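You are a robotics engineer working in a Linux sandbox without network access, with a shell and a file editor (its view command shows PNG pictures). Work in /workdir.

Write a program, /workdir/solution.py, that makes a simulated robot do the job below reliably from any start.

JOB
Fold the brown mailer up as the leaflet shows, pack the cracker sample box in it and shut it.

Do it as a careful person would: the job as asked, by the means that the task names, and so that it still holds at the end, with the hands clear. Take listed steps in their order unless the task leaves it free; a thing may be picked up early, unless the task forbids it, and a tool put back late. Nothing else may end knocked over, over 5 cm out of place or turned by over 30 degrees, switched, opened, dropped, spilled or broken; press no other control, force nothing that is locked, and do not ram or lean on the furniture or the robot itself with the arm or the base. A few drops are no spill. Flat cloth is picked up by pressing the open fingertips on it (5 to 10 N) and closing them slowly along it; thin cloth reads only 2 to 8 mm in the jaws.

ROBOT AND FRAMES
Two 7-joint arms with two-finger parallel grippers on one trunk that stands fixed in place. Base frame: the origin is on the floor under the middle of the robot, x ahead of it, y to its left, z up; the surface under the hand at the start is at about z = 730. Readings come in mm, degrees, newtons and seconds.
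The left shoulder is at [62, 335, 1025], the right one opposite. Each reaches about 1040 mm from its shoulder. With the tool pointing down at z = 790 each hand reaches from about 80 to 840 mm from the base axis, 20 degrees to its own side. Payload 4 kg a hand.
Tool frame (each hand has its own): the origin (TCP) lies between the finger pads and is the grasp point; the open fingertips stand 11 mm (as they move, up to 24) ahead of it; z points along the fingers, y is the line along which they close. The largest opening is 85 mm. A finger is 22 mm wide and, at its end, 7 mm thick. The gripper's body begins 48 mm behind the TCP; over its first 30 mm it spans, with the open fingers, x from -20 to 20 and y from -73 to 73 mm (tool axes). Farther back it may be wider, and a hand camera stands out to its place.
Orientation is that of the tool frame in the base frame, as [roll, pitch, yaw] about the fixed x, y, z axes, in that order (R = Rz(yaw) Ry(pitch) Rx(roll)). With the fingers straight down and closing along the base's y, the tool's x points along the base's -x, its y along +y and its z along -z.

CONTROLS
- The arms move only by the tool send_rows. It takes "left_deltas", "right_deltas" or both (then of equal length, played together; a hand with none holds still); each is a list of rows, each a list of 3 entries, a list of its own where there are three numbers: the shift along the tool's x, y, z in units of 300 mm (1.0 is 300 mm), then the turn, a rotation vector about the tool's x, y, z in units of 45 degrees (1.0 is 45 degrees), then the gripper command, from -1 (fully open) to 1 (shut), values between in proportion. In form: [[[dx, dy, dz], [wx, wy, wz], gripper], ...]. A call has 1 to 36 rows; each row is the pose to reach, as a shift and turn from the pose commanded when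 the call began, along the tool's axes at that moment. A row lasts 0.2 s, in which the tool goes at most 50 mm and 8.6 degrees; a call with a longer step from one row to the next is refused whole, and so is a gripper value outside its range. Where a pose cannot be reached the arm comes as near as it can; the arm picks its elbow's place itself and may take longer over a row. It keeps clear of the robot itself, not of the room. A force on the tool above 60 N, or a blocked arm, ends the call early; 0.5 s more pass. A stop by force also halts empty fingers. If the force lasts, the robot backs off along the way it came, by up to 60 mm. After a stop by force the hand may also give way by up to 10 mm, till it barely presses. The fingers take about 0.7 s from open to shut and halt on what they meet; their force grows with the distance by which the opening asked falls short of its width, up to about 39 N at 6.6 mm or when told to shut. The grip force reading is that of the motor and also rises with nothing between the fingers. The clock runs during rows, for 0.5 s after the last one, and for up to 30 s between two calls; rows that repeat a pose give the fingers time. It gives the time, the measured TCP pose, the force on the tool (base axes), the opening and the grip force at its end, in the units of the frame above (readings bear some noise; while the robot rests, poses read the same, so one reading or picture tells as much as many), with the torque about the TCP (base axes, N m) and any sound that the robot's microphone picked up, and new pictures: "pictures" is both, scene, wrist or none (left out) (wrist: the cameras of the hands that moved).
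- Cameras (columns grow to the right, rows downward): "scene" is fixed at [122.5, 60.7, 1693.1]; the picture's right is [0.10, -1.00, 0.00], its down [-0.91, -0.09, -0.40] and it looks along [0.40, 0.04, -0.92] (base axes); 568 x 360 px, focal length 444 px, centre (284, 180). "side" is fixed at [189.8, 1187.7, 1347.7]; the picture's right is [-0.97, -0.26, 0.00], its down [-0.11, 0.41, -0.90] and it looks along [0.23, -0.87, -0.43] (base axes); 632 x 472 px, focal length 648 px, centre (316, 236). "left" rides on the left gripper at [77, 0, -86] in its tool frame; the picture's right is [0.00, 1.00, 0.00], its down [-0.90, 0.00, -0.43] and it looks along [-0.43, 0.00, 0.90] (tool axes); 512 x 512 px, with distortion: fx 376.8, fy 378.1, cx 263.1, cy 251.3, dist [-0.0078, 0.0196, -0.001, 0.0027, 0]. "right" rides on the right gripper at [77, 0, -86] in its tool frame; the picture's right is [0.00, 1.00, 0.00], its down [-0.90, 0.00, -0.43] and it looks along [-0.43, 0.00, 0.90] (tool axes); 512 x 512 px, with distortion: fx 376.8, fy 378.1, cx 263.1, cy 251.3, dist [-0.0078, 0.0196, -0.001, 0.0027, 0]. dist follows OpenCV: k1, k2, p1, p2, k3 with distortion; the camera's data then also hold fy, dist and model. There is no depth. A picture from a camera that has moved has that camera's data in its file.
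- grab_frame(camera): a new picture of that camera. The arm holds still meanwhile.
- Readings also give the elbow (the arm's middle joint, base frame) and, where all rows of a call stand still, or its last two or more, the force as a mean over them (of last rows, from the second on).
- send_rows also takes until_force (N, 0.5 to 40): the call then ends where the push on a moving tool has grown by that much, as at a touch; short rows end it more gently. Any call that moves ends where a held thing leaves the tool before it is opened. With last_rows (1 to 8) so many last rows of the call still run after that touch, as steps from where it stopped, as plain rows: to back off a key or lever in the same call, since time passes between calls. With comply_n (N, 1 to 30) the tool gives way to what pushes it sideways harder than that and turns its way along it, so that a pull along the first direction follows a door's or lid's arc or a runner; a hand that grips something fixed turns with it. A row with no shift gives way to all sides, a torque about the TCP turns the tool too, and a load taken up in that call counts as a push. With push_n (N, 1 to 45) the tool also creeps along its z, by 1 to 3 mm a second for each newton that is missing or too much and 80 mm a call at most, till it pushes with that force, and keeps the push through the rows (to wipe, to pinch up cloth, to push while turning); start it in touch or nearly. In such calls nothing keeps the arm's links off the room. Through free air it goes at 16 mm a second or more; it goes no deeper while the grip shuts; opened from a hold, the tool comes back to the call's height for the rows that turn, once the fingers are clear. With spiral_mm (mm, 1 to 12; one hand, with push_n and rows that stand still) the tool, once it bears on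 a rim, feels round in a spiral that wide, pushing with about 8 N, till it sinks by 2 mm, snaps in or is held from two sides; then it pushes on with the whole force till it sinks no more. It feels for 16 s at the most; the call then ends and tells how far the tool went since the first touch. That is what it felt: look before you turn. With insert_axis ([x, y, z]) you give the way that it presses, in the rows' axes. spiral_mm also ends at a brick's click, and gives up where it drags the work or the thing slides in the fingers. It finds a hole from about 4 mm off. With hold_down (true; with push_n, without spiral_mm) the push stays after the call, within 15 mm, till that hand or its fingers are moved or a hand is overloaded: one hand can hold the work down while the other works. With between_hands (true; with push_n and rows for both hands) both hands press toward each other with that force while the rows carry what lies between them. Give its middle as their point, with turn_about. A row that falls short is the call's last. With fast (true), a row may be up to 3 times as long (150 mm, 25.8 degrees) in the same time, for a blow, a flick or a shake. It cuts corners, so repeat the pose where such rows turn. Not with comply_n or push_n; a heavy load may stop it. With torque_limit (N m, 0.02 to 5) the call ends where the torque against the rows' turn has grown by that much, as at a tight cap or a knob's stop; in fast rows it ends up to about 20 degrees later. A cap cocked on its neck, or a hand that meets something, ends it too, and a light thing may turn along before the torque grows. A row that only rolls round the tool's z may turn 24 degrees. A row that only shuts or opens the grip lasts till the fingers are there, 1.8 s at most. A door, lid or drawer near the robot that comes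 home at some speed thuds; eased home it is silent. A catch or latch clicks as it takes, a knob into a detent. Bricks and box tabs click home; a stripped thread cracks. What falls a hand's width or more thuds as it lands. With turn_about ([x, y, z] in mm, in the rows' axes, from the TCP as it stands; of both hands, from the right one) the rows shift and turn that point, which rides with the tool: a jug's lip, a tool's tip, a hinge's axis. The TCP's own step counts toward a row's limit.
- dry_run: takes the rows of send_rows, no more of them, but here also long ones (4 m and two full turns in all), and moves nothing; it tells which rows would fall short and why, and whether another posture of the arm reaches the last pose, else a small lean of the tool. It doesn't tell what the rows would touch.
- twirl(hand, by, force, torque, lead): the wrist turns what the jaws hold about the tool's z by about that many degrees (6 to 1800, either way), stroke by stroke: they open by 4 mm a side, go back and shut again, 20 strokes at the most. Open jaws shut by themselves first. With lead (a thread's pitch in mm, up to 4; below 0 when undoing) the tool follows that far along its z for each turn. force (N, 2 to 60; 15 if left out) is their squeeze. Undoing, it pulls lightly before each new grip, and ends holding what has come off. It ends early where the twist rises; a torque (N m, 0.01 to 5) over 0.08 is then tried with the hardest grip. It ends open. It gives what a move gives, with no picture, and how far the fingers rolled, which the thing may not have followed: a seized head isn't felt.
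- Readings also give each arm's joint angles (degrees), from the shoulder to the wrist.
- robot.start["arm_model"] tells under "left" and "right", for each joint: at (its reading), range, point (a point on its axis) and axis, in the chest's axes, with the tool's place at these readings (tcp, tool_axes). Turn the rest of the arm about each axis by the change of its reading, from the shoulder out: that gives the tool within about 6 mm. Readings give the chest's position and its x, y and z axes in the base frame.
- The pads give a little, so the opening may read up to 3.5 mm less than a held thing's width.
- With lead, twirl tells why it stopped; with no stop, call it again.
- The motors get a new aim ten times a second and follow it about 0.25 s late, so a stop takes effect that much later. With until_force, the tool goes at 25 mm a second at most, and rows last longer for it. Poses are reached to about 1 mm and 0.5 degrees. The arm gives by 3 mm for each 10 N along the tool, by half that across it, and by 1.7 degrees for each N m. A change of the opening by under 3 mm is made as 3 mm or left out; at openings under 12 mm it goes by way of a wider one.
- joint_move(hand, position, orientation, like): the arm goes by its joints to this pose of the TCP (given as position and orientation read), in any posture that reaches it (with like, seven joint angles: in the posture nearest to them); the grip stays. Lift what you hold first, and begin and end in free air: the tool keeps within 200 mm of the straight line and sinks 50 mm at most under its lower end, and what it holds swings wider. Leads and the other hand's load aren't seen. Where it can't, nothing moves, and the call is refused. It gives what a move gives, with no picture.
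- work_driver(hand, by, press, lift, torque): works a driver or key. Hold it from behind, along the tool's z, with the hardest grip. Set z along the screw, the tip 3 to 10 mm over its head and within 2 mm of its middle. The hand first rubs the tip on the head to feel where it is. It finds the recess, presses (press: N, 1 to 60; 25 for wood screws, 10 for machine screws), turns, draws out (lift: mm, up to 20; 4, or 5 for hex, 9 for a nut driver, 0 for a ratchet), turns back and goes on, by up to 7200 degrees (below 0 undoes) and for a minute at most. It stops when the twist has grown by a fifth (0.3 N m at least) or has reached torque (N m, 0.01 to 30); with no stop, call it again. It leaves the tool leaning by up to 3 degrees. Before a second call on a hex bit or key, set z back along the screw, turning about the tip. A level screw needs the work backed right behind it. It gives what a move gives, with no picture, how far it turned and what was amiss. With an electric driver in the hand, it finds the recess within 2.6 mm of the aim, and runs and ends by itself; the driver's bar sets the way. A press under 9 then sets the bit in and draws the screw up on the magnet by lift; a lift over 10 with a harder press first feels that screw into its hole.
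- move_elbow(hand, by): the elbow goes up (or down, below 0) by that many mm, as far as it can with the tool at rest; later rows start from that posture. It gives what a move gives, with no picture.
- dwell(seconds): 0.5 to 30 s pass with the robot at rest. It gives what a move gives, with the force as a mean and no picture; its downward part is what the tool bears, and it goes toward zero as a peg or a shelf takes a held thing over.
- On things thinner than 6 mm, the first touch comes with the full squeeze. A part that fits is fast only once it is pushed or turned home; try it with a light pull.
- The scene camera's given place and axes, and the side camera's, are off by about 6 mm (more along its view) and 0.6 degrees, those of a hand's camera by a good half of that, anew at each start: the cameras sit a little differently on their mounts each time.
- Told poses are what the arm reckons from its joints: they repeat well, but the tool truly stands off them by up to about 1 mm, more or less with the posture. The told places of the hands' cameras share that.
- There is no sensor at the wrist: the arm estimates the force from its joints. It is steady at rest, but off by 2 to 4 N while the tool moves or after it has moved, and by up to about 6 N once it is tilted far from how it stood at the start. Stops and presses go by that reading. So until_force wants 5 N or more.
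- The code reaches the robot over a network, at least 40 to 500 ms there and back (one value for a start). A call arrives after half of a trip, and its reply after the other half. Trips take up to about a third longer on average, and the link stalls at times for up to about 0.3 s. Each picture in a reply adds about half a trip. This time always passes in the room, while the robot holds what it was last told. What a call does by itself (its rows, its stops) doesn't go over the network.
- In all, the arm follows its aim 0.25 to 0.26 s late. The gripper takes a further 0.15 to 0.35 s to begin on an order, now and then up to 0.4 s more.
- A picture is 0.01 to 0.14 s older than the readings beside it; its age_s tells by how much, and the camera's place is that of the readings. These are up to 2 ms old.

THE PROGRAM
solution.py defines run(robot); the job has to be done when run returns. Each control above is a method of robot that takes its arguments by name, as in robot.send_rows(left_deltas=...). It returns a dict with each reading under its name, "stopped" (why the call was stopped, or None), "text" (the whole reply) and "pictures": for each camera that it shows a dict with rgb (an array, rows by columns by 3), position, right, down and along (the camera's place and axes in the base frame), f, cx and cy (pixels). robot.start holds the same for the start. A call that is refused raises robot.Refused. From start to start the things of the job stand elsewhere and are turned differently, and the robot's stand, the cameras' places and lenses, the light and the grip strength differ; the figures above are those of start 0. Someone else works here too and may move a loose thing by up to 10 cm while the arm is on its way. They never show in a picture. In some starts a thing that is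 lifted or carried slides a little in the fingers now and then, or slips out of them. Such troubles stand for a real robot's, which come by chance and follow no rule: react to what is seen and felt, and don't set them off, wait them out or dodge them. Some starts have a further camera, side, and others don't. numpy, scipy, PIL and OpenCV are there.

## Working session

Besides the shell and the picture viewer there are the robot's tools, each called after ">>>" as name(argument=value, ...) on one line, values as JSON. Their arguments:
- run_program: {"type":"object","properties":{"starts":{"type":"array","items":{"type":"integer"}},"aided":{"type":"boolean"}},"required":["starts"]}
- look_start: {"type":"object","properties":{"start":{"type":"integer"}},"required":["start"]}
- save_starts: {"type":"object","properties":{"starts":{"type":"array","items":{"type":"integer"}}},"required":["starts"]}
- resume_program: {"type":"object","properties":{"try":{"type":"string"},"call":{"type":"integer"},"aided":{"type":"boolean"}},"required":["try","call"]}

Start 0 reads:
time: 0.0
left_position: [536.7, 324.0, 1008.5]
left_orientation: [180.0, 0.0, -179.9]
left_contact_force: [0.0, 0.0, 0.0]
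left_moment: [0.0, 0.0, 0.0]
left_grip_width: 85.0
left_gripper_force: 0.0
left_joint angles: [27.2, 28.0, 42.4, 83.0, -19.0, 76.3, -163.7]
left_elbow: [241.9, 244.0, 1394.0]
right_position: [531.7, -112.6, 964.8]
right_orientation: [180.0, 0.0, 180.0]
right_contact_force: [0.0, 0.0, 0.0]
right_moment: [0.0, 0.0, 0.0]
right_grip_width: 85.0
right_gripper_force: 0.0
right_joint angles: [5.3, 36.5, -34.5, 76.9, 20.7, 72.8, 139.4]
right_elbow: [306.9, -313.1, 1364.9]
chest position: [0.0, 0.1, 1024.9]
chest axes: [[1.0, 0.0004, 0.0], [-0.0004, 1.0, 0.0], [0.0, 0.0, 1.0]]
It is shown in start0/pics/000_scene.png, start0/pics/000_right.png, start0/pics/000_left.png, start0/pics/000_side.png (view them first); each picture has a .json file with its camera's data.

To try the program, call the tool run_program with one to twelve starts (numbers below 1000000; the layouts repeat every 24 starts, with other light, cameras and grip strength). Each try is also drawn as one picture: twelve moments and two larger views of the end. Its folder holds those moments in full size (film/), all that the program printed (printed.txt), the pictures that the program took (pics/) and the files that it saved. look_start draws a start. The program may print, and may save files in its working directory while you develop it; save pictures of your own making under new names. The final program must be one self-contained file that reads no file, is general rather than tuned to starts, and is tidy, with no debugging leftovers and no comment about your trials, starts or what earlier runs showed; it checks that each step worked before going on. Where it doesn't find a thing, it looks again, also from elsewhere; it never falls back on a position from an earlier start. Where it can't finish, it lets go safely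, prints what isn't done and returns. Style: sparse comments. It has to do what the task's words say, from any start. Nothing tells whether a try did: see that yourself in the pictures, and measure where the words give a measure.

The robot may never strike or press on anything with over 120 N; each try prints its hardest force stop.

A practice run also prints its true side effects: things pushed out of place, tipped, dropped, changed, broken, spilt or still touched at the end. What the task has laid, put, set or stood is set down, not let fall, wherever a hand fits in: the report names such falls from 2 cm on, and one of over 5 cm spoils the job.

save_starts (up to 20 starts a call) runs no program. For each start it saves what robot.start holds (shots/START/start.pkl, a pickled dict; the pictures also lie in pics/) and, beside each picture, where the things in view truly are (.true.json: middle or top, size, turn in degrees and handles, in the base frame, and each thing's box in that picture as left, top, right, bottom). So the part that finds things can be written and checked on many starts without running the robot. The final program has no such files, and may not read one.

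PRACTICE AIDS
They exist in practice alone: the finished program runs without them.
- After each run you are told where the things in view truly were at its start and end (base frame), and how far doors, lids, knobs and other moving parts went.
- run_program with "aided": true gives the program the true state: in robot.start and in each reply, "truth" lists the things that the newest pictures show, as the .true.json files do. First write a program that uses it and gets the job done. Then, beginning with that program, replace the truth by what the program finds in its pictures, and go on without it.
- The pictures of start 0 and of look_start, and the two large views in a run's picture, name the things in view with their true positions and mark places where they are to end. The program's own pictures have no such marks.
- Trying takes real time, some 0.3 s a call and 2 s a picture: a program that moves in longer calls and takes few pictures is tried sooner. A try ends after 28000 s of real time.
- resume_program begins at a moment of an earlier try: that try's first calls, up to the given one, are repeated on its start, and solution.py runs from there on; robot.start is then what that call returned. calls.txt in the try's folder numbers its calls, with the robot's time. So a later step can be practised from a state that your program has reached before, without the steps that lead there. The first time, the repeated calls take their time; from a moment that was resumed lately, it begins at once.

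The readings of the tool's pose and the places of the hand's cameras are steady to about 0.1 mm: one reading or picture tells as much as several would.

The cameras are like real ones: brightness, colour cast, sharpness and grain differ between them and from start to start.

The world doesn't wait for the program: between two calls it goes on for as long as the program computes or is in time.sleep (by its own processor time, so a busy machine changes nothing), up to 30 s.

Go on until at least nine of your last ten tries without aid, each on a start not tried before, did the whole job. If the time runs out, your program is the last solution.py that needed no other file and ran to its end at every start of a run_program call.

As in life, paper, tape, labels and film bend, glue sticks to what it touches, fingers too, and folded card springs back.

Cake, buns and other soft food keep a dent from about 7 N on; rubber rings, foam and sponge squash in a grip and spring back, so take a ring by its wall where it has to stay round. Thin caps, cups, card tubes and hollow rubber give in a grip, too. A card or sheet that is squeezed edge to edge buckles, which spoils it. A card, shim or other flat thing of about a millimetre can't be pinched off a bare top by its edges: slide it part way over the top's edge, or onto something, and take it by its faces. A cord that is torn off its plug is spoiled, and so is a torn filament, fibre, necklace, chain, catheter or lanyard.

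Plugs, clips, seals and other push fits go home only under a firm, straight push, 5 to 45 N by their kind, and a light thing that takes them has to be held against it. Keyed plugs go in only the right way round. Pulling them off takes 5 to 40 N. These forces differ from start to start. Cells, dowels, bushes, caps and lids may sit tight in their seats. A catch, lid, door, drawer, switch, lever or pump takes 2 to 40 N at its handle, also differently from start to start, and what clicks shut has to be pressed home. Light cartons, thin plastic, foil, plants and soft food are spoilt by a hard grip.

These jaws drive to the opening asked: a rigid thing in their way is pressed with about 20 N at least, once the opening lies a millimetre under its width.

```bash
cd /workdir; ls -laR . | head -50; cat start0/pics/*.json; nproc; free -g; python3 -c "import cv2, scipy, numpy; print(cv2.__version__, scipy.__version__, numpy.__version__)"
```

```text
.:
total 16
drwxr-xr-x  4 agent agent 4096 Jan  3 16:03 .
drwxr-xr-x 22 root  root  4096 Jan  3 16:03 ..
drwxr-xr-x  2 agent agent 4096 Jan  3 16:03 pics
drwxr-xr-x  3 agent agent 4096 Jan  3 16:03 start0

./pics:
total 8
drwxr-xr-x 2 agent agent 4096 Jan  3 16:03 .
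drwxr-xr-x 4 agent agent 4096 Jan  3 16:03 ..

./start0:
total 12
drwxr-xr-x 3 agent agent 4096 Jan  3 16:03 .
drwxr-xr-x 4 agent agent 4096 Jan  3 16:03 ..
drwxr-xr-x 2 agent agent 4096 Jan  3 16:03 pics

./start0/pics:
total 1412
drwxr-xr-x 2 agent agent   4096 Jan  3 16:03 .
drwxr-xr-x 3 agent agent   4096 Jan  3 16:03 ..
-rw-r--r-- 1 agent agent    268 Jan  1  1970 000_left.json
-rw-r--r-- 1 agent agent 349992 Jan  1  1970 000_left.png
-rw-r--r-- 1 agent agent    267 Jan  1  1970 000_right.json
-rw-r--r-- 1 agent agent 320371 Jan  1  1970 000_right.png
-rw-r--r-- 1 agent agent    195 Jan  1  1970 000_scene.json
-rw-r--r-- 1 agent agent 304790 Jan  1  1970 000_scene.png
-rw-r--r-- 1 agent agent    196 Jan  1  1970 000_side.json
-rw-r--r-- 1 agent agent 436190 Jan  1  1970 000_side.png
{"position": [458.6, 325.1, 1094.0], "right": [-0.0003, 1.0, 0.0], "down": [0.9024, 0.0003, 0.4308], "along": [0.4308, 0.0001, -0.9024], "f": 376.8, "cx": 263.1, "cy": 251.3, "fy": 378.1, "dist": [-0.0078, 0.0196, -0.001, 0.0027, 0], "model": "radial", "age_s": 0.034}{"position": [454.7, -112.6, 1050.7], "right": [0.0, 1.0, 0.0003], "down": [0.9023, -0.0001, 0.431], "along": [0.431, 0.0002, -0.9023], "f": 376.8, "cx": 263.1, "cy": 251.3, "fy": 378.1, "dist": [-0.0078, 0.0196, -0.001, 0.0027, 0], "model": "radial", "age_s": 0.024}{"position": [122.5, 60.7, 1693.1], "right": [0.0975, -0.9952, 0.0], "down": [-0.9112, -0.0892, -0.4023], "along": [0.4003, 0.0392, -0.9155], "f": 444.0, "cx": 284.0, "cy": 180.0, "age_s": 0.021}{"position": [189.8, 1187.7, 1347.7], "right": [-0.9663, -0.2576, 0.0], "down": [-0.1098, 0.4118, -0.9046], "along": [0.233, -0.8741, -0.4262], "f": 648.4, "cx": 316.0, "cy": 236.0, "age_s": 0.02}2
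               total        used        free      shared  buff/cache   available
Mem:               3           0           3           0           0           3
Swap:              0           0           0
4.12.0 1.16.1 2.3.5
```

View /workdir/start0/pics/000_scene.png

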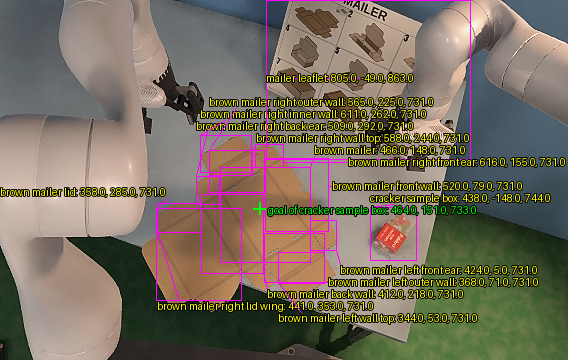

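View /workdir/start0/pics/000_right.png

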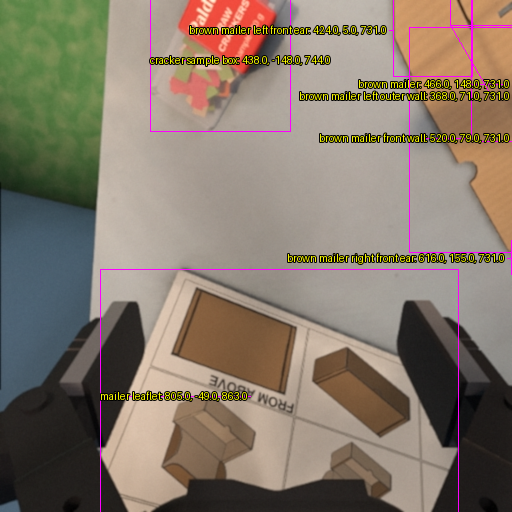

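View /workdir/start0/pics/000_left.png

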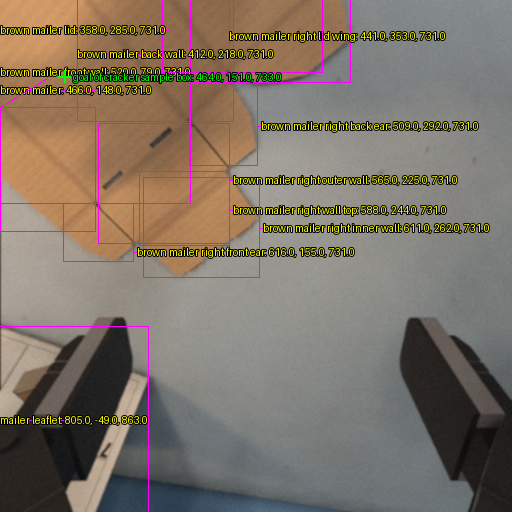

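View /workdir/start0/pics/000_side.png

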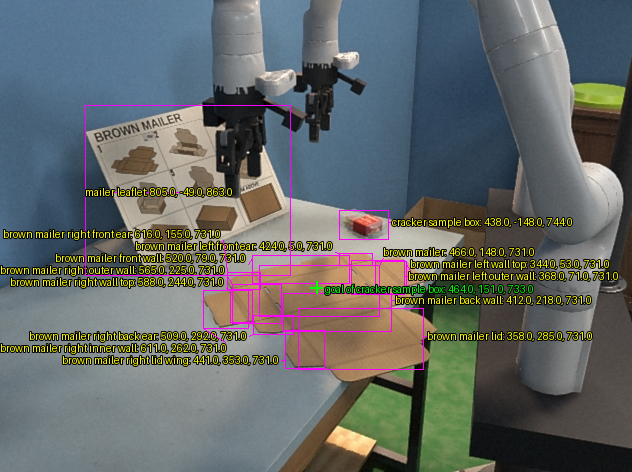

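>>> save_starts(starts=[0,1,2,3,4,5,6,7,8,9,10,11,12,13,14,15,16,17,18,19])

```text
shots/0: start.pkl, pics/000_scene.true.json, pics/000_right.true.json, pics/000_left.true.json, pics/000_side.true.json
shots/1: start.pkl, pics/000_scene.true.json, pics/000_right.true.json, pics/000_left.true.json, pics/000_side.true.json
shots/2: start.pkl, pics/000_scene.true.json, pics/000_right.true.json, pics/000_left.true.json, pics/000_side.true.json
shots/3: start.pkl, pics/000_scene.true.json, pics/000_right.true.json, pics/000_left.true.json, pics/000_side.true.json
shots/4: start.pkl, pics/000_scene.true.json, pics/000_right.true.json, pics/000_left.true.json, pics/000_side.true.json
shots/5: start.pkl, pics/000_scene.true.json, pics/000_right.true.json, pics/000_left.true.json, pics/000_side.true.json
shots/6: start.pkl, pics/000_scene.true.json, pics/000_right.true.json, pics/000_left.true.json, pics/000_side.true.json
shots/7: start.pkl, pics/000_scene.true.json, pics/000_right.true.json, pics/000_left.true.json, pics/000_side.true.json
shots/8: start.pkl, pics/000_scene.true.json, pics/000_right.true.json, pics/000_left.true.json, pics/000_side.true.json
shots/9: start.pkl, pics/000_scene.true.json, pics/000_right.true.json, pics/000_left.true.json, pics/000_side.true.json
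shots/10: start.pkl, pics/000_scene.true.json, pics/000_right.true.json, pics/000_left.true.json, pics/000_side.true.json
shots/11: start.pkl, pics/000_scene.true.json, pics/000_right.true.json, pics/000_left.true.json, pics/000_side.true.json
shots/12: start.pkl, pics/000_scene.true.json, pics/000_right.true.json, pics/000_left.true.json, pics/000_side.true.json
shots/13: start.pkl, pics/000_scene.true.json, pics/000_right.true.json, pics/000_left.true.json, pics/000_side.true.json
shots/14: start.pkl, pics/000_scene.true.json, pics/000_right.true.json, pics/000_left.true.json, pics/000_side.true.json
shots/15: start.pkl, pics/000_scene.true.json, pics/000_right.true.json, pics/000_left.true.json, pics/000_side.true.json
shots/16: start.pkl, pics/000_scene.true.json, pics/000_right.true.json, pics/000_left.true.json, pics/000_side.true.json
shots/17: start.pkl, pics/000_scene.true.json, pics/000_right.true.json, pics/000_left.true.json, pics/000_side.true.json
shots/18: start.pkl, pics/000_scene.true.json, pics/000_right.true.json, pics/000_left.true.json, pics/000_side.true.json
shots/19: start.pkl, pics/000_scene.true.json, pics/000_right.true.json, pics/000_left.true.json, pics/000_side.true.json
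```

>>> save_starts(starts=[20,21,22,23])

```text
shots/20: start.pkl, pics/000_scene.true.json, pics/000_right.true.json, pics/000_left.true.json, pics/000_side.true.json
shots/21: start.pkl, pics/000_scene.true.json, pics/000_right.true.json, pics/000_left.true.json, pics/000_side.true.json
shots/22: start.pkl, pics/000_scene.true.json, pics/000_right.true.json, pics/000_left.true.json, pics/000_side.true.json
shots/23: start.pkl, pics/000_scene.true.json, pics/000_right.true.json, pics/000_left.true.json, pics/000_side.true.json
```

```bash
cd /workdir; ls shots/0 shots/0/pics; cat shots/0/pics/000_scene.true.json; python3 -c "
import pickle
s=pickle.load(open('shots/0/start.pkl','rb'))
for k,v in s.items():
    if k=='pictures':
        for c,p in v.items(): print(c,{a:(b.shape if hasattr(b,'shape') and a=='rgb' else b) for a,b in p.items()})
    else: print(k,v)
"
```

```text
shots/0:
pics
start.pkl

shots/0/pics:
000_left.json
000_left.png
000_left.true.json
000_right.json
000_right.png
000_right.true.json
000_scene.json
000_scene.png
000_scene.true.json
000_side.json
000_side.png
000_side.true.json
{"time_s": 0.0, "things": [{"name": "brown mailer", "centre": [466.0, 148.0, 731.0], "size": [196.0, 123.0, 3.0], "yaw": 38.0, "tilt": 0, "foot_top_z": [730.0, 733.0], "box": [220, 167, 310, 262]}, {"name": "cracker sample box", "centre": [438.0, -148.0, 744.0], "size": [110.0, 54.0, 28.0], "yaw": 147.0, "tilt": 0, "foot_top_z": [730.0, 758.0], "box": [370, 207, 416, 260]}, {"name": "brown mailer inside", "top": [464.0, 151.0, 733.0], "size": [152.0, 96.0], "yaw": 38.0}, {"name": "brown mailer right back ear", "centre": [509.0, 292.0, 731.0], "handles": [[529.0, 303.0, 731.0]], "moves": "turns", "axis": [0.62, -0.79, 0.0], "pivot": [486.0, 277.0, 731.0], "now": 0.0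, "shut_open": [90.0, 0.0], "box": [196, 176, 219, 204]}, {"name": "brown mailer left front ear", "centre": [424.0, 5.0, 731.0], "handles": [[404.0, -6.0, 731.0]], "moves": "turns", "axis": [-0.62, 0.79, 0.0], "pivot": [446.0, 20.0, 731.0], "now": -0.0, "shut_open": [90.0, 0.0], "box": [310, 220, 336, 250]}, {"name": "brown mailer right wall top", "centre": [588.0, 244.0, 731.0], "moves": "turns", "axis": [0.62, -0.79, 0.0], "pivot": [585.0, 242.0, 731.0], "now": 0.0, "shut_open": [90.0, 0.0], "box": [209, 150, 252, 175]}, {"name": "brown mailer right inner wall", "centre": [611.0, 262.0, 731.0], "handles": [[625.0, 273.0, 731.0]], "moves": "turns", "axis": [0.62, -0.79, 0.0], "pivot": [591.0, 246.0, 731.0], "now": 0.0, "shut_open": [90.0, 0.0], "box": [200, 135, 251, 172]}, {"name": "brown mailer right lid wing", "centre": [441.0, 353.0, 731.0], "handles": [[446.0, 374.0, 731.0]], "moves": "turns", "axis": [0.62, -0.79, 0.0], "pivot": [428.0, 338.0, 731.0], "now": 0.0, "shut_open": [90.0, 0.0], "box": [157, 203, 201, 232]}, {"name": "brown mailer right outer wall", "centre": [565.0, 225.0, 731.0], "moves": "turns", "axis": [0.62, -0.79, 0.0], "pivot": [544.0, 209.0, 731.0], "now": 0.0, "shut_open": [90.0, 0.0], "box": [209, 150, 264, 192]}, {"name": "brown mailer front wall", "centre": [520.0, 79.0, 731.0], "moves": "turns", "axis": [-0.79, -0.62, 0.0], "pivot": [504.0, 100.0, 731.0], "now": 0.0, "shut_open": [90.0, 0.0], "box": [265, 158, 328, 231]}, {"name": "mailer leaflet", "centre": [805.0, -49.0, 863.0], "size": [420.0, 193.0, 265.0], "yaw": -116.0, "tilt": 0, "foot_top_z": [730.0, 995.0], "box": [266, 0, 470, 159]}, {"name": "brown mailer back wall", "centre": [412.0, 218.0, 731.0], "moves": "turns", "axis": [0.79, 0.62, 0.0], "pivot": [428.0, 197.0, 731.0], "now":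 -0.0, "shut_open": [90.0, 0.0], "box": [201, 194, 263, 273]}, {"name": "brown mailer lid", "centre": [358.0, 285.0, 731.0], "moves": "turns", "axis": [0.79, 0.62, 0.0], "pivot": [396.0, 238.0, 731.0], "now": -0.0, "shut_open": [90.0, 0.0], "box": [156, 208, 241, 300]}, {"name": "brown mailer right front ear", "centre": [616.0, 155.0, 731.0], "handles": [[631.0, 172.0, 731.0]], "moves": "turns", "axis": [0.62, -0.79, 0.0], "pivot": [596.0, 137.0, 731.0], "now": -0.0, "shut_open": [90.0, 0.0], "box": [255, 144, 283, 167]}, {"name": "brown mailer left outer wall", "centre": [368.0, 71.0, 731.0], "moves": "turns", "axis": [-0.62, 0.79, 0.0], "pivot": [389.0, 88.0, 731.0], "now": 0.0, "shut_open": [90.0, 0.0], "box": [264, 233, 324, 282]}, {"name": "brown mailer left wall top", "centre": [344.0, 53.0, 731.0], "moves": "turns", "axis": [-0.62, 0.79, 0.0], "pivot": [347.0, 55.0, 731.0], "now": 0.0, "shut_open": [90.0, 0.0], "box": [278, 252, 324, 283]}]}stopped None
text time: 0.0
left_position: [536.7, 324.0, 1008.5]
left_orientation: [180.0, 0.0, -179.9]
left_contact_force: [0.0, 0.0, 0.0]
left_moment: [0.0, 0.0, 0.0]
left_grip_width: 85.0
left_gripper_force: 0.0
left_joint angles: [27.2, 28.0, 42.4, 83.0, -19.0, 76.3, -163.7]
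left_elbow: [241.9, 244.0, 1394.0]
right_position: [531.7, -112.6, 964.8]
right_orientation: [180.0, 0.0, 180.0]
right_contact_force: [0.0, 0.0, 0.0]
right_moment: [0.0, 0.0, 0.0]
right_grip_width: 85.0
right_gripper_force: 0.0
right_joint angles: [5.3, 36.5, -34.5, 76.9, 20.7, 72.8, 139.4]
right_elbow: [306.9, -313.1, 1364.9]
chest position: [0.0, 0.1, 1024.9]
chest axes: [[1.0, 0.0004, 0.0], [-0.0004, 1.0, 0.0], [0.0, 0.0, 1.0]]
time 0.0
left_position [536.7, 324.0, 1008.5]
left_orientation [180.0, 0.0, -179.9]
left_contact_force [0.0, 0.0, 0.0]
left_moment [0.0, 0.0, 0.0]
left_grip_width 85.0
left_gripper_force 0.0
left_joint angles [27.2, 28.0, 42.4, 83.0, -19.0, 76.3, -163.7]
left_elbow [241.9, 244.0, 1394.0]
right_position [531.7, -112.6, 964.8]
right_orientation [180.0, 0.0, 180.0]
right_contact_force [0.0, 0.0, 0.0]
right_moment [0.0, 0.0, 0.0]
right_grip_width 85.0
right_gripper_force 0.0
right_joint angles [5.3, 36.5, -34.5, 76.9, 20.7, 72.8, 139.4]
right_elbow [306.9, -313.1, 1364.9]
chest position [0.0, 0.1, 1024.9]
chest axes [[1.0, 0.0004, 0.0], [-0.0004, 1.0, 0.0], [0.0, 0.0, 1.0]]
scene {'position': array([ 122.5,   60.7, 1693.1]), 'right': array([ 0.0975, -0.9952,  0.    ]), 'down': array([-0.9112, -0.0892, -0.4023]), 'along': array([ 0.4003,  0.0392, -0.9155]), 'f': 444.0, 'cx': 284.0, 'cy': 180.0, 'age_s': 0.021, 'rgb': (360, 568, 3)}
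right {'position': array([ 454.7, -112.6, 1050.7]), 'right': array([0.e+00, 1.e+00, 3.e-04]), 'down': array([ 9.023e-01, -1.000e-04,  4.310e-01]), 'along': array([ 4.310e-01,  2.000e-04, -9.023e-01]), 'f': 376.8, 'cx': 263.1, 'cy': 251.3, 'fy': 378.1, 'dist': array([-0.0078,  0.0196, -0.001 ,  0.0027,  0.    ]), 'model': 'radial', 'age_s': 0.024, 'rgb': (512, 512, 3)}
left {'position': array([ 458.6,  325.1, 1094. ]), 'right': array([-3.e-04,  1.e+00,  0.e+00]), 'down': array([9.024e-01, 3.000e-04, 4.308e-01]), 'along': array([ 4.308e-01,  1.000e-04, -9.024e-01]), 'f': 376.8, 'cx': 263.1, 'cy': 251.3, 'fy': 378.1, 'dist': array([-0.0078,  0.0196, -0.001 ,  0.0027,  0.    ]), 'model': 'radial', 'age_s': 0.034, 'rgb': (512, 512, 3)}
side {'position': array([ 189.8, 1187.7, 1347.7]), 'right': array([-0.9663, -0.2576,  0.    ]), 'down': array([-0.1098,  0.4118, -0.9046]), 'along': array([ 0.233 , -0.8741, -0.4262]), 'f': 648.4, 'cx': 316.0, 'cy': 236.0, 'age_s': 0.02, 'rgb': (472, 632, 3)}
arm_model {'left': {'at': [27.17, 28.01, 42.37, 82.98, -19.01, 76.32, -163.69], 'range': [[-175.0, 175.0], [-126.0, 126.0], [-175.0, 175.0], [2.0, 145.0], [-175.0, 175.0], [-117.0, 117.0], [-175.0, 175.0]], 'point': [[60.0, 330.0, -128.4], [62.5, 334.8, 0.0], [153.3, 295.3, 185.7], [242.4, 244.3, 369.5], [437.9, 295.3, 318.2], [536.8, 324.1, 293.2], [536.8, 323.9, 125.7]], 'axis': [[0.0, 0.0, -1.0], [0.4566, 0.8897, 0.0], [0.4178, -0.2144, 0.8829], [-0.192, 0.929, 0.3164], [0.9325, 0.2732, -0.2363], [-0.2812, 0.9596, -0.0001], [0.0001, 0.0, -1.0]], 'slides': [False, False, False, False, False, False, False], 'tcp': [536.8, 323.9, -16.3], 'tool_axes': [[-1.0, -0.0005, -0.0001], [-0.0005, 1.0, 0.0], [0.0001, 0.0, -1.0]]}, 'right': {'at': [5.33, 36.53, -34.49, 76.89, 20.67, 72.77, 139.41], 'range':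 [[-175.0, 175.0], [-126.0, 126.0], [-175.0, 175.0], [2.0, 145.0], [-175.0, 175.0], [-117.0, 117.0], [-175.0, 175.0]], 'point': [[60.0, -330.0, -128.4], [60.5, -335.4, 0.0], [185.8, -330.1, 169.1], [307.1, -313.5, 340.3], [454.9, -179.0, 280.8], [531.6, -113.0, 249.5], [531.6, -112.8, 82.0]], 'axis': [[0.0, 0.0, 1.0], [-0.0929, 0.9957, 0.0], [-0.5926, -0.0553, -0.8036], [-0.5296, 0.7785, 0.337], [-0.7255, -0.6215, 0.2956], [-0.6506, 0.7594, -0.0002], [-0.0007, -0.0003, 1.0]], 'slides': [False, False, False, False, False, False, False], 'tcp': [531.7, -112.8, -60.0], 'tool_axes': [[-1.0, 0.0, -0.0007], [0.0, 1.0, 0.0003], [0.0007, 0.0003, -1.0]]}}
```

```bash
cd /workdir; mkdir -p v; python3 -c "
import json,glob,pickle,numpy as np,cv2
for i in range(24):
    th={}
    for f in glob.glob(f'shots/{i}/pics/*.true.json'):
        for t in json.load(open(f))['things']: th[t['name']]=t
    s=pickle.load(open(f'shots/{i}/start.pkl','rb'))
    print(i,list(s['pictures']),s['left_position'],s['right_position'],s['chest position'])
    for n,t in th.items():
        if 'size' in t: print('    ',n,t.get('centre',t.get('top')),t['size'],t['yaw'],t.get('foot_top_z'))
ims=[]
for i in range(24):
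    im=cv2.imread(f'shots/{i}/pics/000_scene.png'); im=cv2.resize(im,(568,360)); cv2.putText(im,str(i),(5,25),0,0.9,(0,255,255),2); ims.append(im)
for k in range(2):
    cv2.imwrite(f'v/all{k}.png',np.vstack([np.hstack(ims[12*k+3*r:12*k+3*r+3]) for r in range(4)]))
"
```

```text
0 ['scene', 'right', 'left', 'side'] [536.7, 324.0, 1008.5] [531.7, -112.6, 964.8] [0.0, 0.1, 1024.9]
     brown mailer [466.0, 148.0, 731.0] [196.0, 123.0, 3.0] 38.0 [730.0, 733.0]
     cracker sample box [438.0, -148.0, 744.0] [110.0, 54.0, 28.0] 147.0 [730.0, 758.0]
     brown mailer inside [464.0, 151.0, 733.0] [152.0, 96.0] 38.0 None
     mailer leaflet [805.0, -49.0, 863.0] [420.0, 193.0, 265.0] -116.0 [730.0, 995.0]
1 ['scene', 'right', 'left', 'side'] [494.4, 364.2, 998.2] [376.6, -10.3, 1005.8] [-0.1, -0.1, 1024.6]
     brown mailer [609.0, 257.0, 731.0] [196.0, 123.0, 3.0] -125.0 [730.0, 733.0]
     cracker sample box [427.0, -13.0, 744.0] [110.0, 54.0, 28.0] -50.0 [730.0, 758.0]
     brown mailer inside [613.0, 255.0, 733.0] [152.0, 96.0] -125.0 None
2 ['scene', 'right', 'left', 'side'] [552.8, 297.3, 971.4] [499.9, -214.5, 967.9] [-0.0, -0.0, 1024.9]
     brown mailer [551.0, 104.0, 731.0] [196.0, 123.0, 3.0] -44.0 [730.0, 733.0]
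     cracker sample box [546.0, -108.0, 744.0] [110.0, 54.0, 28.0] -24.0 [730.0, 758.0]
     brown mailer inside [553.0, 106.0, 733.0] [152.0, 96.0] -44.0 None
3 ['scene', 'right', 'left', 'side'] [498.1, 379.7, 975.0] [376.1, -13.8, 994.4] [0.2, -0.1, 1024.8]
     brown mailer [573.0, 223.0, 731.0] [196.0, 123.0, 3.0] 6.0 [730.0, 733.0]
     cracker sample box [415.0, 1.0, 744.0] [110.0, 54.0, 28.0] -88.0 [730.0, 758.0]
     brown mailer inside [572.0, 227.0, 733.0] [152.0, 96.0] 6.0 None
4 ['scene', 'right', 'left', 'side'] [517.1, 320.1, 979.0] [531.8, -114.1, 986.4] [0.1, 0.1, 1024.9]
     brown mailer [621.0, 185.0, 731.0] [196.0, 123.0, 3.0] 103.0 [730.0, 733.0]
     cracker sample box [360.0, -91.0, 744.0] [110.0, 54.0, 28.0] -33.0 [730.0, 758.0]
     brown mailer inside [618.0, 184.0, 733.0] [152.0, 96.0] 103.0 None
5 ['scene', 'right', 'left', 'side'] [372.7, 47.3, 1035.8] [578.6, -411.3, 972.4] [0.0, -0.0, 1024.9]
     brown mailer [601.0, -102.0, 731.0] [196.0, 123.0, 3.0] -83.0 [730.0, 733.0]
     cracker sample box [317.0, -142.0, 744.0] [110.0, 54.0, 28.0] -154.0 [730.0, 758.0]
     brown mailer inside [605.0, -101.0, 733.0] [152.0, 96.0] -83.0 None
     mailer leaflet [692.0, -435.0, 863.0] [420.0, 193.0, 265.0] -154.0 [730.0, 995.0]
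6 ['scene', 'right', 'left', 'side'] [518.4, 352.0, 996.6] [445.1, -114.0, 1051.1] [-0.1, 0.1, 1024.8]
     brown mailer [328.0, 171.0, 731.0] [196.0, 123.0, 3.0] -97.0 [730.0, 733.0]
     cracker sample box [387.0, -169.0, 744.0] [110.0, 54.0, 28.0] 165.0 [730.0, 758.0]
     brown mailer inside [332.0, 170.0, 733.0] [152.0, 96.0] -97.0 None
7 ['scene', 'right', 'left', 'side'] [520.9, 156.6, 1001.5] [459.1, -291.4, 1021.3] [0.2, 0.1, 1024.8]
     brown mailer [592.0, 5.0, 731.0] [196.0, 123.0, 3.0] -68.0 [730.0, 733.0]
     cracker sample box [527.0, -300.0, 744.0] [110.0, 54.0, 28.0] 114.0 [730.0, 758.0]
     brown mailer inside [595.0, 7.0, 733.0] [152.0, 96.0] -68.0 None
     mailer leaflet [746.0, -389.0, 863.0] [420.0, 193.0, 265.0] -150.0 [730.0, 995.0]
8 ['scene', 'right', 'left', 'side'] [452.9, 80.3, 1044.4] [536.5, -388.0, 966.9] [-0.0, 0.1, 1024.8]
     brown mailer [540.0, -65.0, 731.0] [196.0, 123.0, 3.0] -136.0 [730.0, 733.0]
     cracker sample box [457.0, -320.0, 744.0] [110.0, 54.0, 28.0] -17.0 [730.0, 758.0]
     brown mailer inside [543.0, -68.0, 733.0] [152.0, 96.0] -136.0 None
     mailer leaflet [770.0, -451.0, 863.0] [420.0, 193.0, 265.0] -151.0 [730.0, 995.0]
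9 ['scene', 'right', 'left', 'side'] [376.1, 19.8, 1026.9] [485.7, -491.0, 1024.2] [0.0, -0.0, 1024.6]
     brown mailer [625.0, -137.0, 731.0] [196.0, 123.0, 3.0] -56.0 [730.0, 733.0]
     cracker sample box [498.0, -302.0, 744.0] [110.0, 54.0, 28.0] 136.0 [730.0, 758.0]
     brown mailer inside [628.0, -135.0, 733.0] [152.0, 96.0] -56.0 None
     mailer leaflet [740.0, -427.0, 863.0] [420.0, 193.0, 265.0] -153.0 [730.0, 995.0]
10 ['scene', 'right', 'left', 'side'] [516.5, 454.4, 979.5] [452.6, -80.6, 1044.6] [-0.2, -0.1, 1024.8]
     brown mailer [485.0, 226.0, 731.0] [196.0, 123.0, 3.0] -124.0 [730.0, 733.0]
     cracker sample box [457.0, -42.0, 744.0] [110.0, 54.0, 28.0] 147.0 [730.0, 758.0]
     brown mailer inside [488.0, 224.0, 733.0] [152.0, 96.0] -124.0 None
11 ['scene', 'right', 'left', 'side'] [533.7, 508.0, 969.1] [376.0, 8.8, 994.1] [0.0, 0.1, 1024.8]
     brown mailer [604.0, 284.0, 731.0] [196.0, 123.0, 3.0] -70.0 [730.0, 733.0]
     cracker sample box [431.0, 45.0, 744.0] [110.0, 54.0, 28.0] 157.0 [730.0, 758.0]
     brown mailer inside [607.0, 286.0, 733.0] [152.0, 96.0] -70.0 None
12 ['scene', 'right', 'left', 'side'] [460.7, 288.8, 1035.9] [372.8, -51.3, 1046.2] [-0.0, -0.1, 1024.8]
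     brown mailer [626.0, 218.0, 731.0] [196.0, 123.0, 3.0] -154.0 [730.0, 733.0]
     cracker sample box [539.0, -47.0, 744.0] [110.0, 54.0, 28.0] -171.0 [730.0, 758.0]
     brown mailer inside [628.0, 214.0, 733.0] [152.0, 96.0] -154.0 None
13 ['scene', 'right', 'left', 'side'] [455.3, 62.9, 991.5] [485.5, -397.2, 1027.8] [0.1, 0.0, 1024.8]
     brown mailer [623.0, -104.0, 731.0] [196.0, 123.0, 3.0] -47.0 [730.0, 733.0]
     cracker sample box [462.0, -280.0, 744.0] [110.0, 54.0, 28.0] 89.0 [730.0, 758.0]
     brown mailer inside [626.0, -101.0, 733.0] [152.0, 96.0] -47.0 None
     mailer leaflet [702.0, -466.0, 863.0] [420.0, 193.0, 265.0] -150.0 [730.0, 995.0]
14 ['scene', 'right', 'left', 'side'] [466.6, 449.1, 1032.0] [455.1, -63.2, 984.4] [-0.1, 0.1, 1024.7]
     brown mailer [611.0, 295.0, 731.0] [196.0, 123.0, 3.0] -131.0 [730.0, 733.0]
     cracker sample box [519.0, -44.0, 744.0] [110.0, 54.0, 28.0] 177.0 [730.0, 758.0]
     brown mailer inside [614.0, 293.0, 733.0] [152.0, 96.0] -131.0 None
15 ['scene', 'right', 'left', 'side'] [514.3, 176.2, 989.2] [501.3, -210.3, 1012.9] [-0.0, 0.0, 1024.7]
     brown mailer [547.0, 81.0, 731.0] [196.0, 123.0, 3.0] -85.0 [730.0, 733.0]
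     cracker sample box [507.0, -204.0, 744.0] [110.0, 54.0, 28.0] -116.0 [730.0, 758.0]
     brown mailer inside [551.0, 82.0, 733.0] [152.0, 96.0] -85.0 None
16 ['scene', 'right', 'left', 'side'] [479.3, 255.9, 994.6] [525.3, -138.5, 984.8] [0.0, -0.0, 1024.9]
     brown mailer [543.0, 148.0, 731.0] [196.0, 123.0, 3.0] -44.0 [730.0, 733.0]
     cracker sample box [643.0, -156.0, 744.0] [110.0, 54.0, 28.0] -42.0 [730.0, 758.0]
     brown mailer inside [546.0, 150.0, 733.0] [152.0, 96.0] -44.0 None
17 ['scene', 'right', 'left', 'side'] [468.9, 333.9, 1048.5] [372.3, -49.8, 1030.9] [-0.0, 0.2, 1024.8]
     brown mailer [370.0, 137.0, 731.0] [196.0, 123.0, 3.0] -132.0 [730.0, 733.0]
     cracker sample box [349.0, -134.0, 744.0] [110.0, 54.0, 28.0] 156.0 [730.0, 758.0]
     brown mailer inside [373.0, 135.0, 733.0] [152.0, 96.0] -132.0 None
18 ['scene', 'right', 'left', 'side'] [471.8, 269.5, 1002.5] [511.0, -183.7, 1015.6] [-0.0, 0.0, 1024.8]
     brown mailer [573.0, 89.0, 731.0] [196.0, 123.0, 3.0] -156.0 [730.0, 733.0]
     cracker sample box [411.0, -115.0, 744.0] [110.0, 54.0, 28.0] -116.0 [730.0, 758.0]
     brown mailer inside [575.0, 85.0, 733.0] [152.0, 96.0] -156.0 None
     mailer leaflet [814.0, -232.0, 863.0] [420.0, 193.0, 265.0] -129.0 [730.0, 995.0]
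19 ['scene', 'right', 'left', 'side'] [514.4, 346.9, 1023.3] [374.9, -27.8, 1043.4] [0.0, 0.1, 1024.8]
     brown mailer [582.0, 226.0, 731.0] [196.0, 123.0, 3.0] -148.0 [730.0, 733.0]
     cracker sample box [448.0, -77.0, 744.0] [110.0, 54.0, 28.0] -21.0 [730.0, 758.0]
     brown mailer inside [585.0, 223.0, 733.0] [152.0, 96.0] -148.0 None
20 ['scene', 'right', 'left', 'side'] [455.9, 59.2, 1012.5] [507.3, -469.3, 1005.5] [-0.1, -0.1, 1024.9]
     brown mailer [634.0, -165.0, 731.0] [196.0, 123.0, 3.0] -66.0 [730.0, 733.0]
     cracker sample box [387.0, -286.0, 744.0] [110.0, 54.0, 28.0] -164.0 [730.0, 758.0]
     brown mailer inside [638.0, -163.0, 733.0] [152.0, 96.0] -66.0 None
     mailer leaflet [799.0, -446.0, 863.0] [420.0, 193.0, 265.0] -149.0 [730.0, 995.0]
21 ['scene', 'right', 'left', 'side'] [576.6, 380.9, 970.3] [530.7, -117.2, 981.9] [-0.0, -0.0, 1024.7]
     brown mailer [619.0, 154.0, 731.0] [196.0, 123.0, 3.0] -115.0 [730.0, 733.0]
     cracker sample box [584.0, -157.0, 744.0] [110.0, 54.0, 28.0] 109.0 [730.0, 758.0]
     brown mailer inside [623.0, 152.0, 733.0] [152.0, 96.0] -115.0 None
22 ['scene', 'right', 'left', 'side'] [491.0, 233.0, 1028.1] [486.8, -241.5, 1070.5] [-0.1, 0.0, 1024.9]
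     brown mailer [586.0, 89.0, 731.0] [196.0, 123.0, 3.0] -131.0 [730.0, 733.0]
     cracker sample box [509.0, -197.0, 744.0] [110.0, 54.0, 28.0] -123.0 [730.0, 758.0]
     brown mailer inside [589.0, 86.0, 733.0] [152.0, 96.0] -131.0 None
23 ['scene', 'right', 'left', 'side'] [503.9, 381.3, 1019.2] [372.4, -51.0, 1058.6] [-0.0, 0.1, 1024.8]
     brown mailer [574.0, 232.0, 731.0] [196.0, 123.0, 3.0] -123.0 [730.0, 733.0]
     cracker sample box [613.0, -67.0, 744.0] [110.0, 54.0, 28.0] -31.0 [730.0, 758.0]
     brown mailer inside [578.0, 230.0, 733.0] [152.0, 96.0] -123.0 None
```

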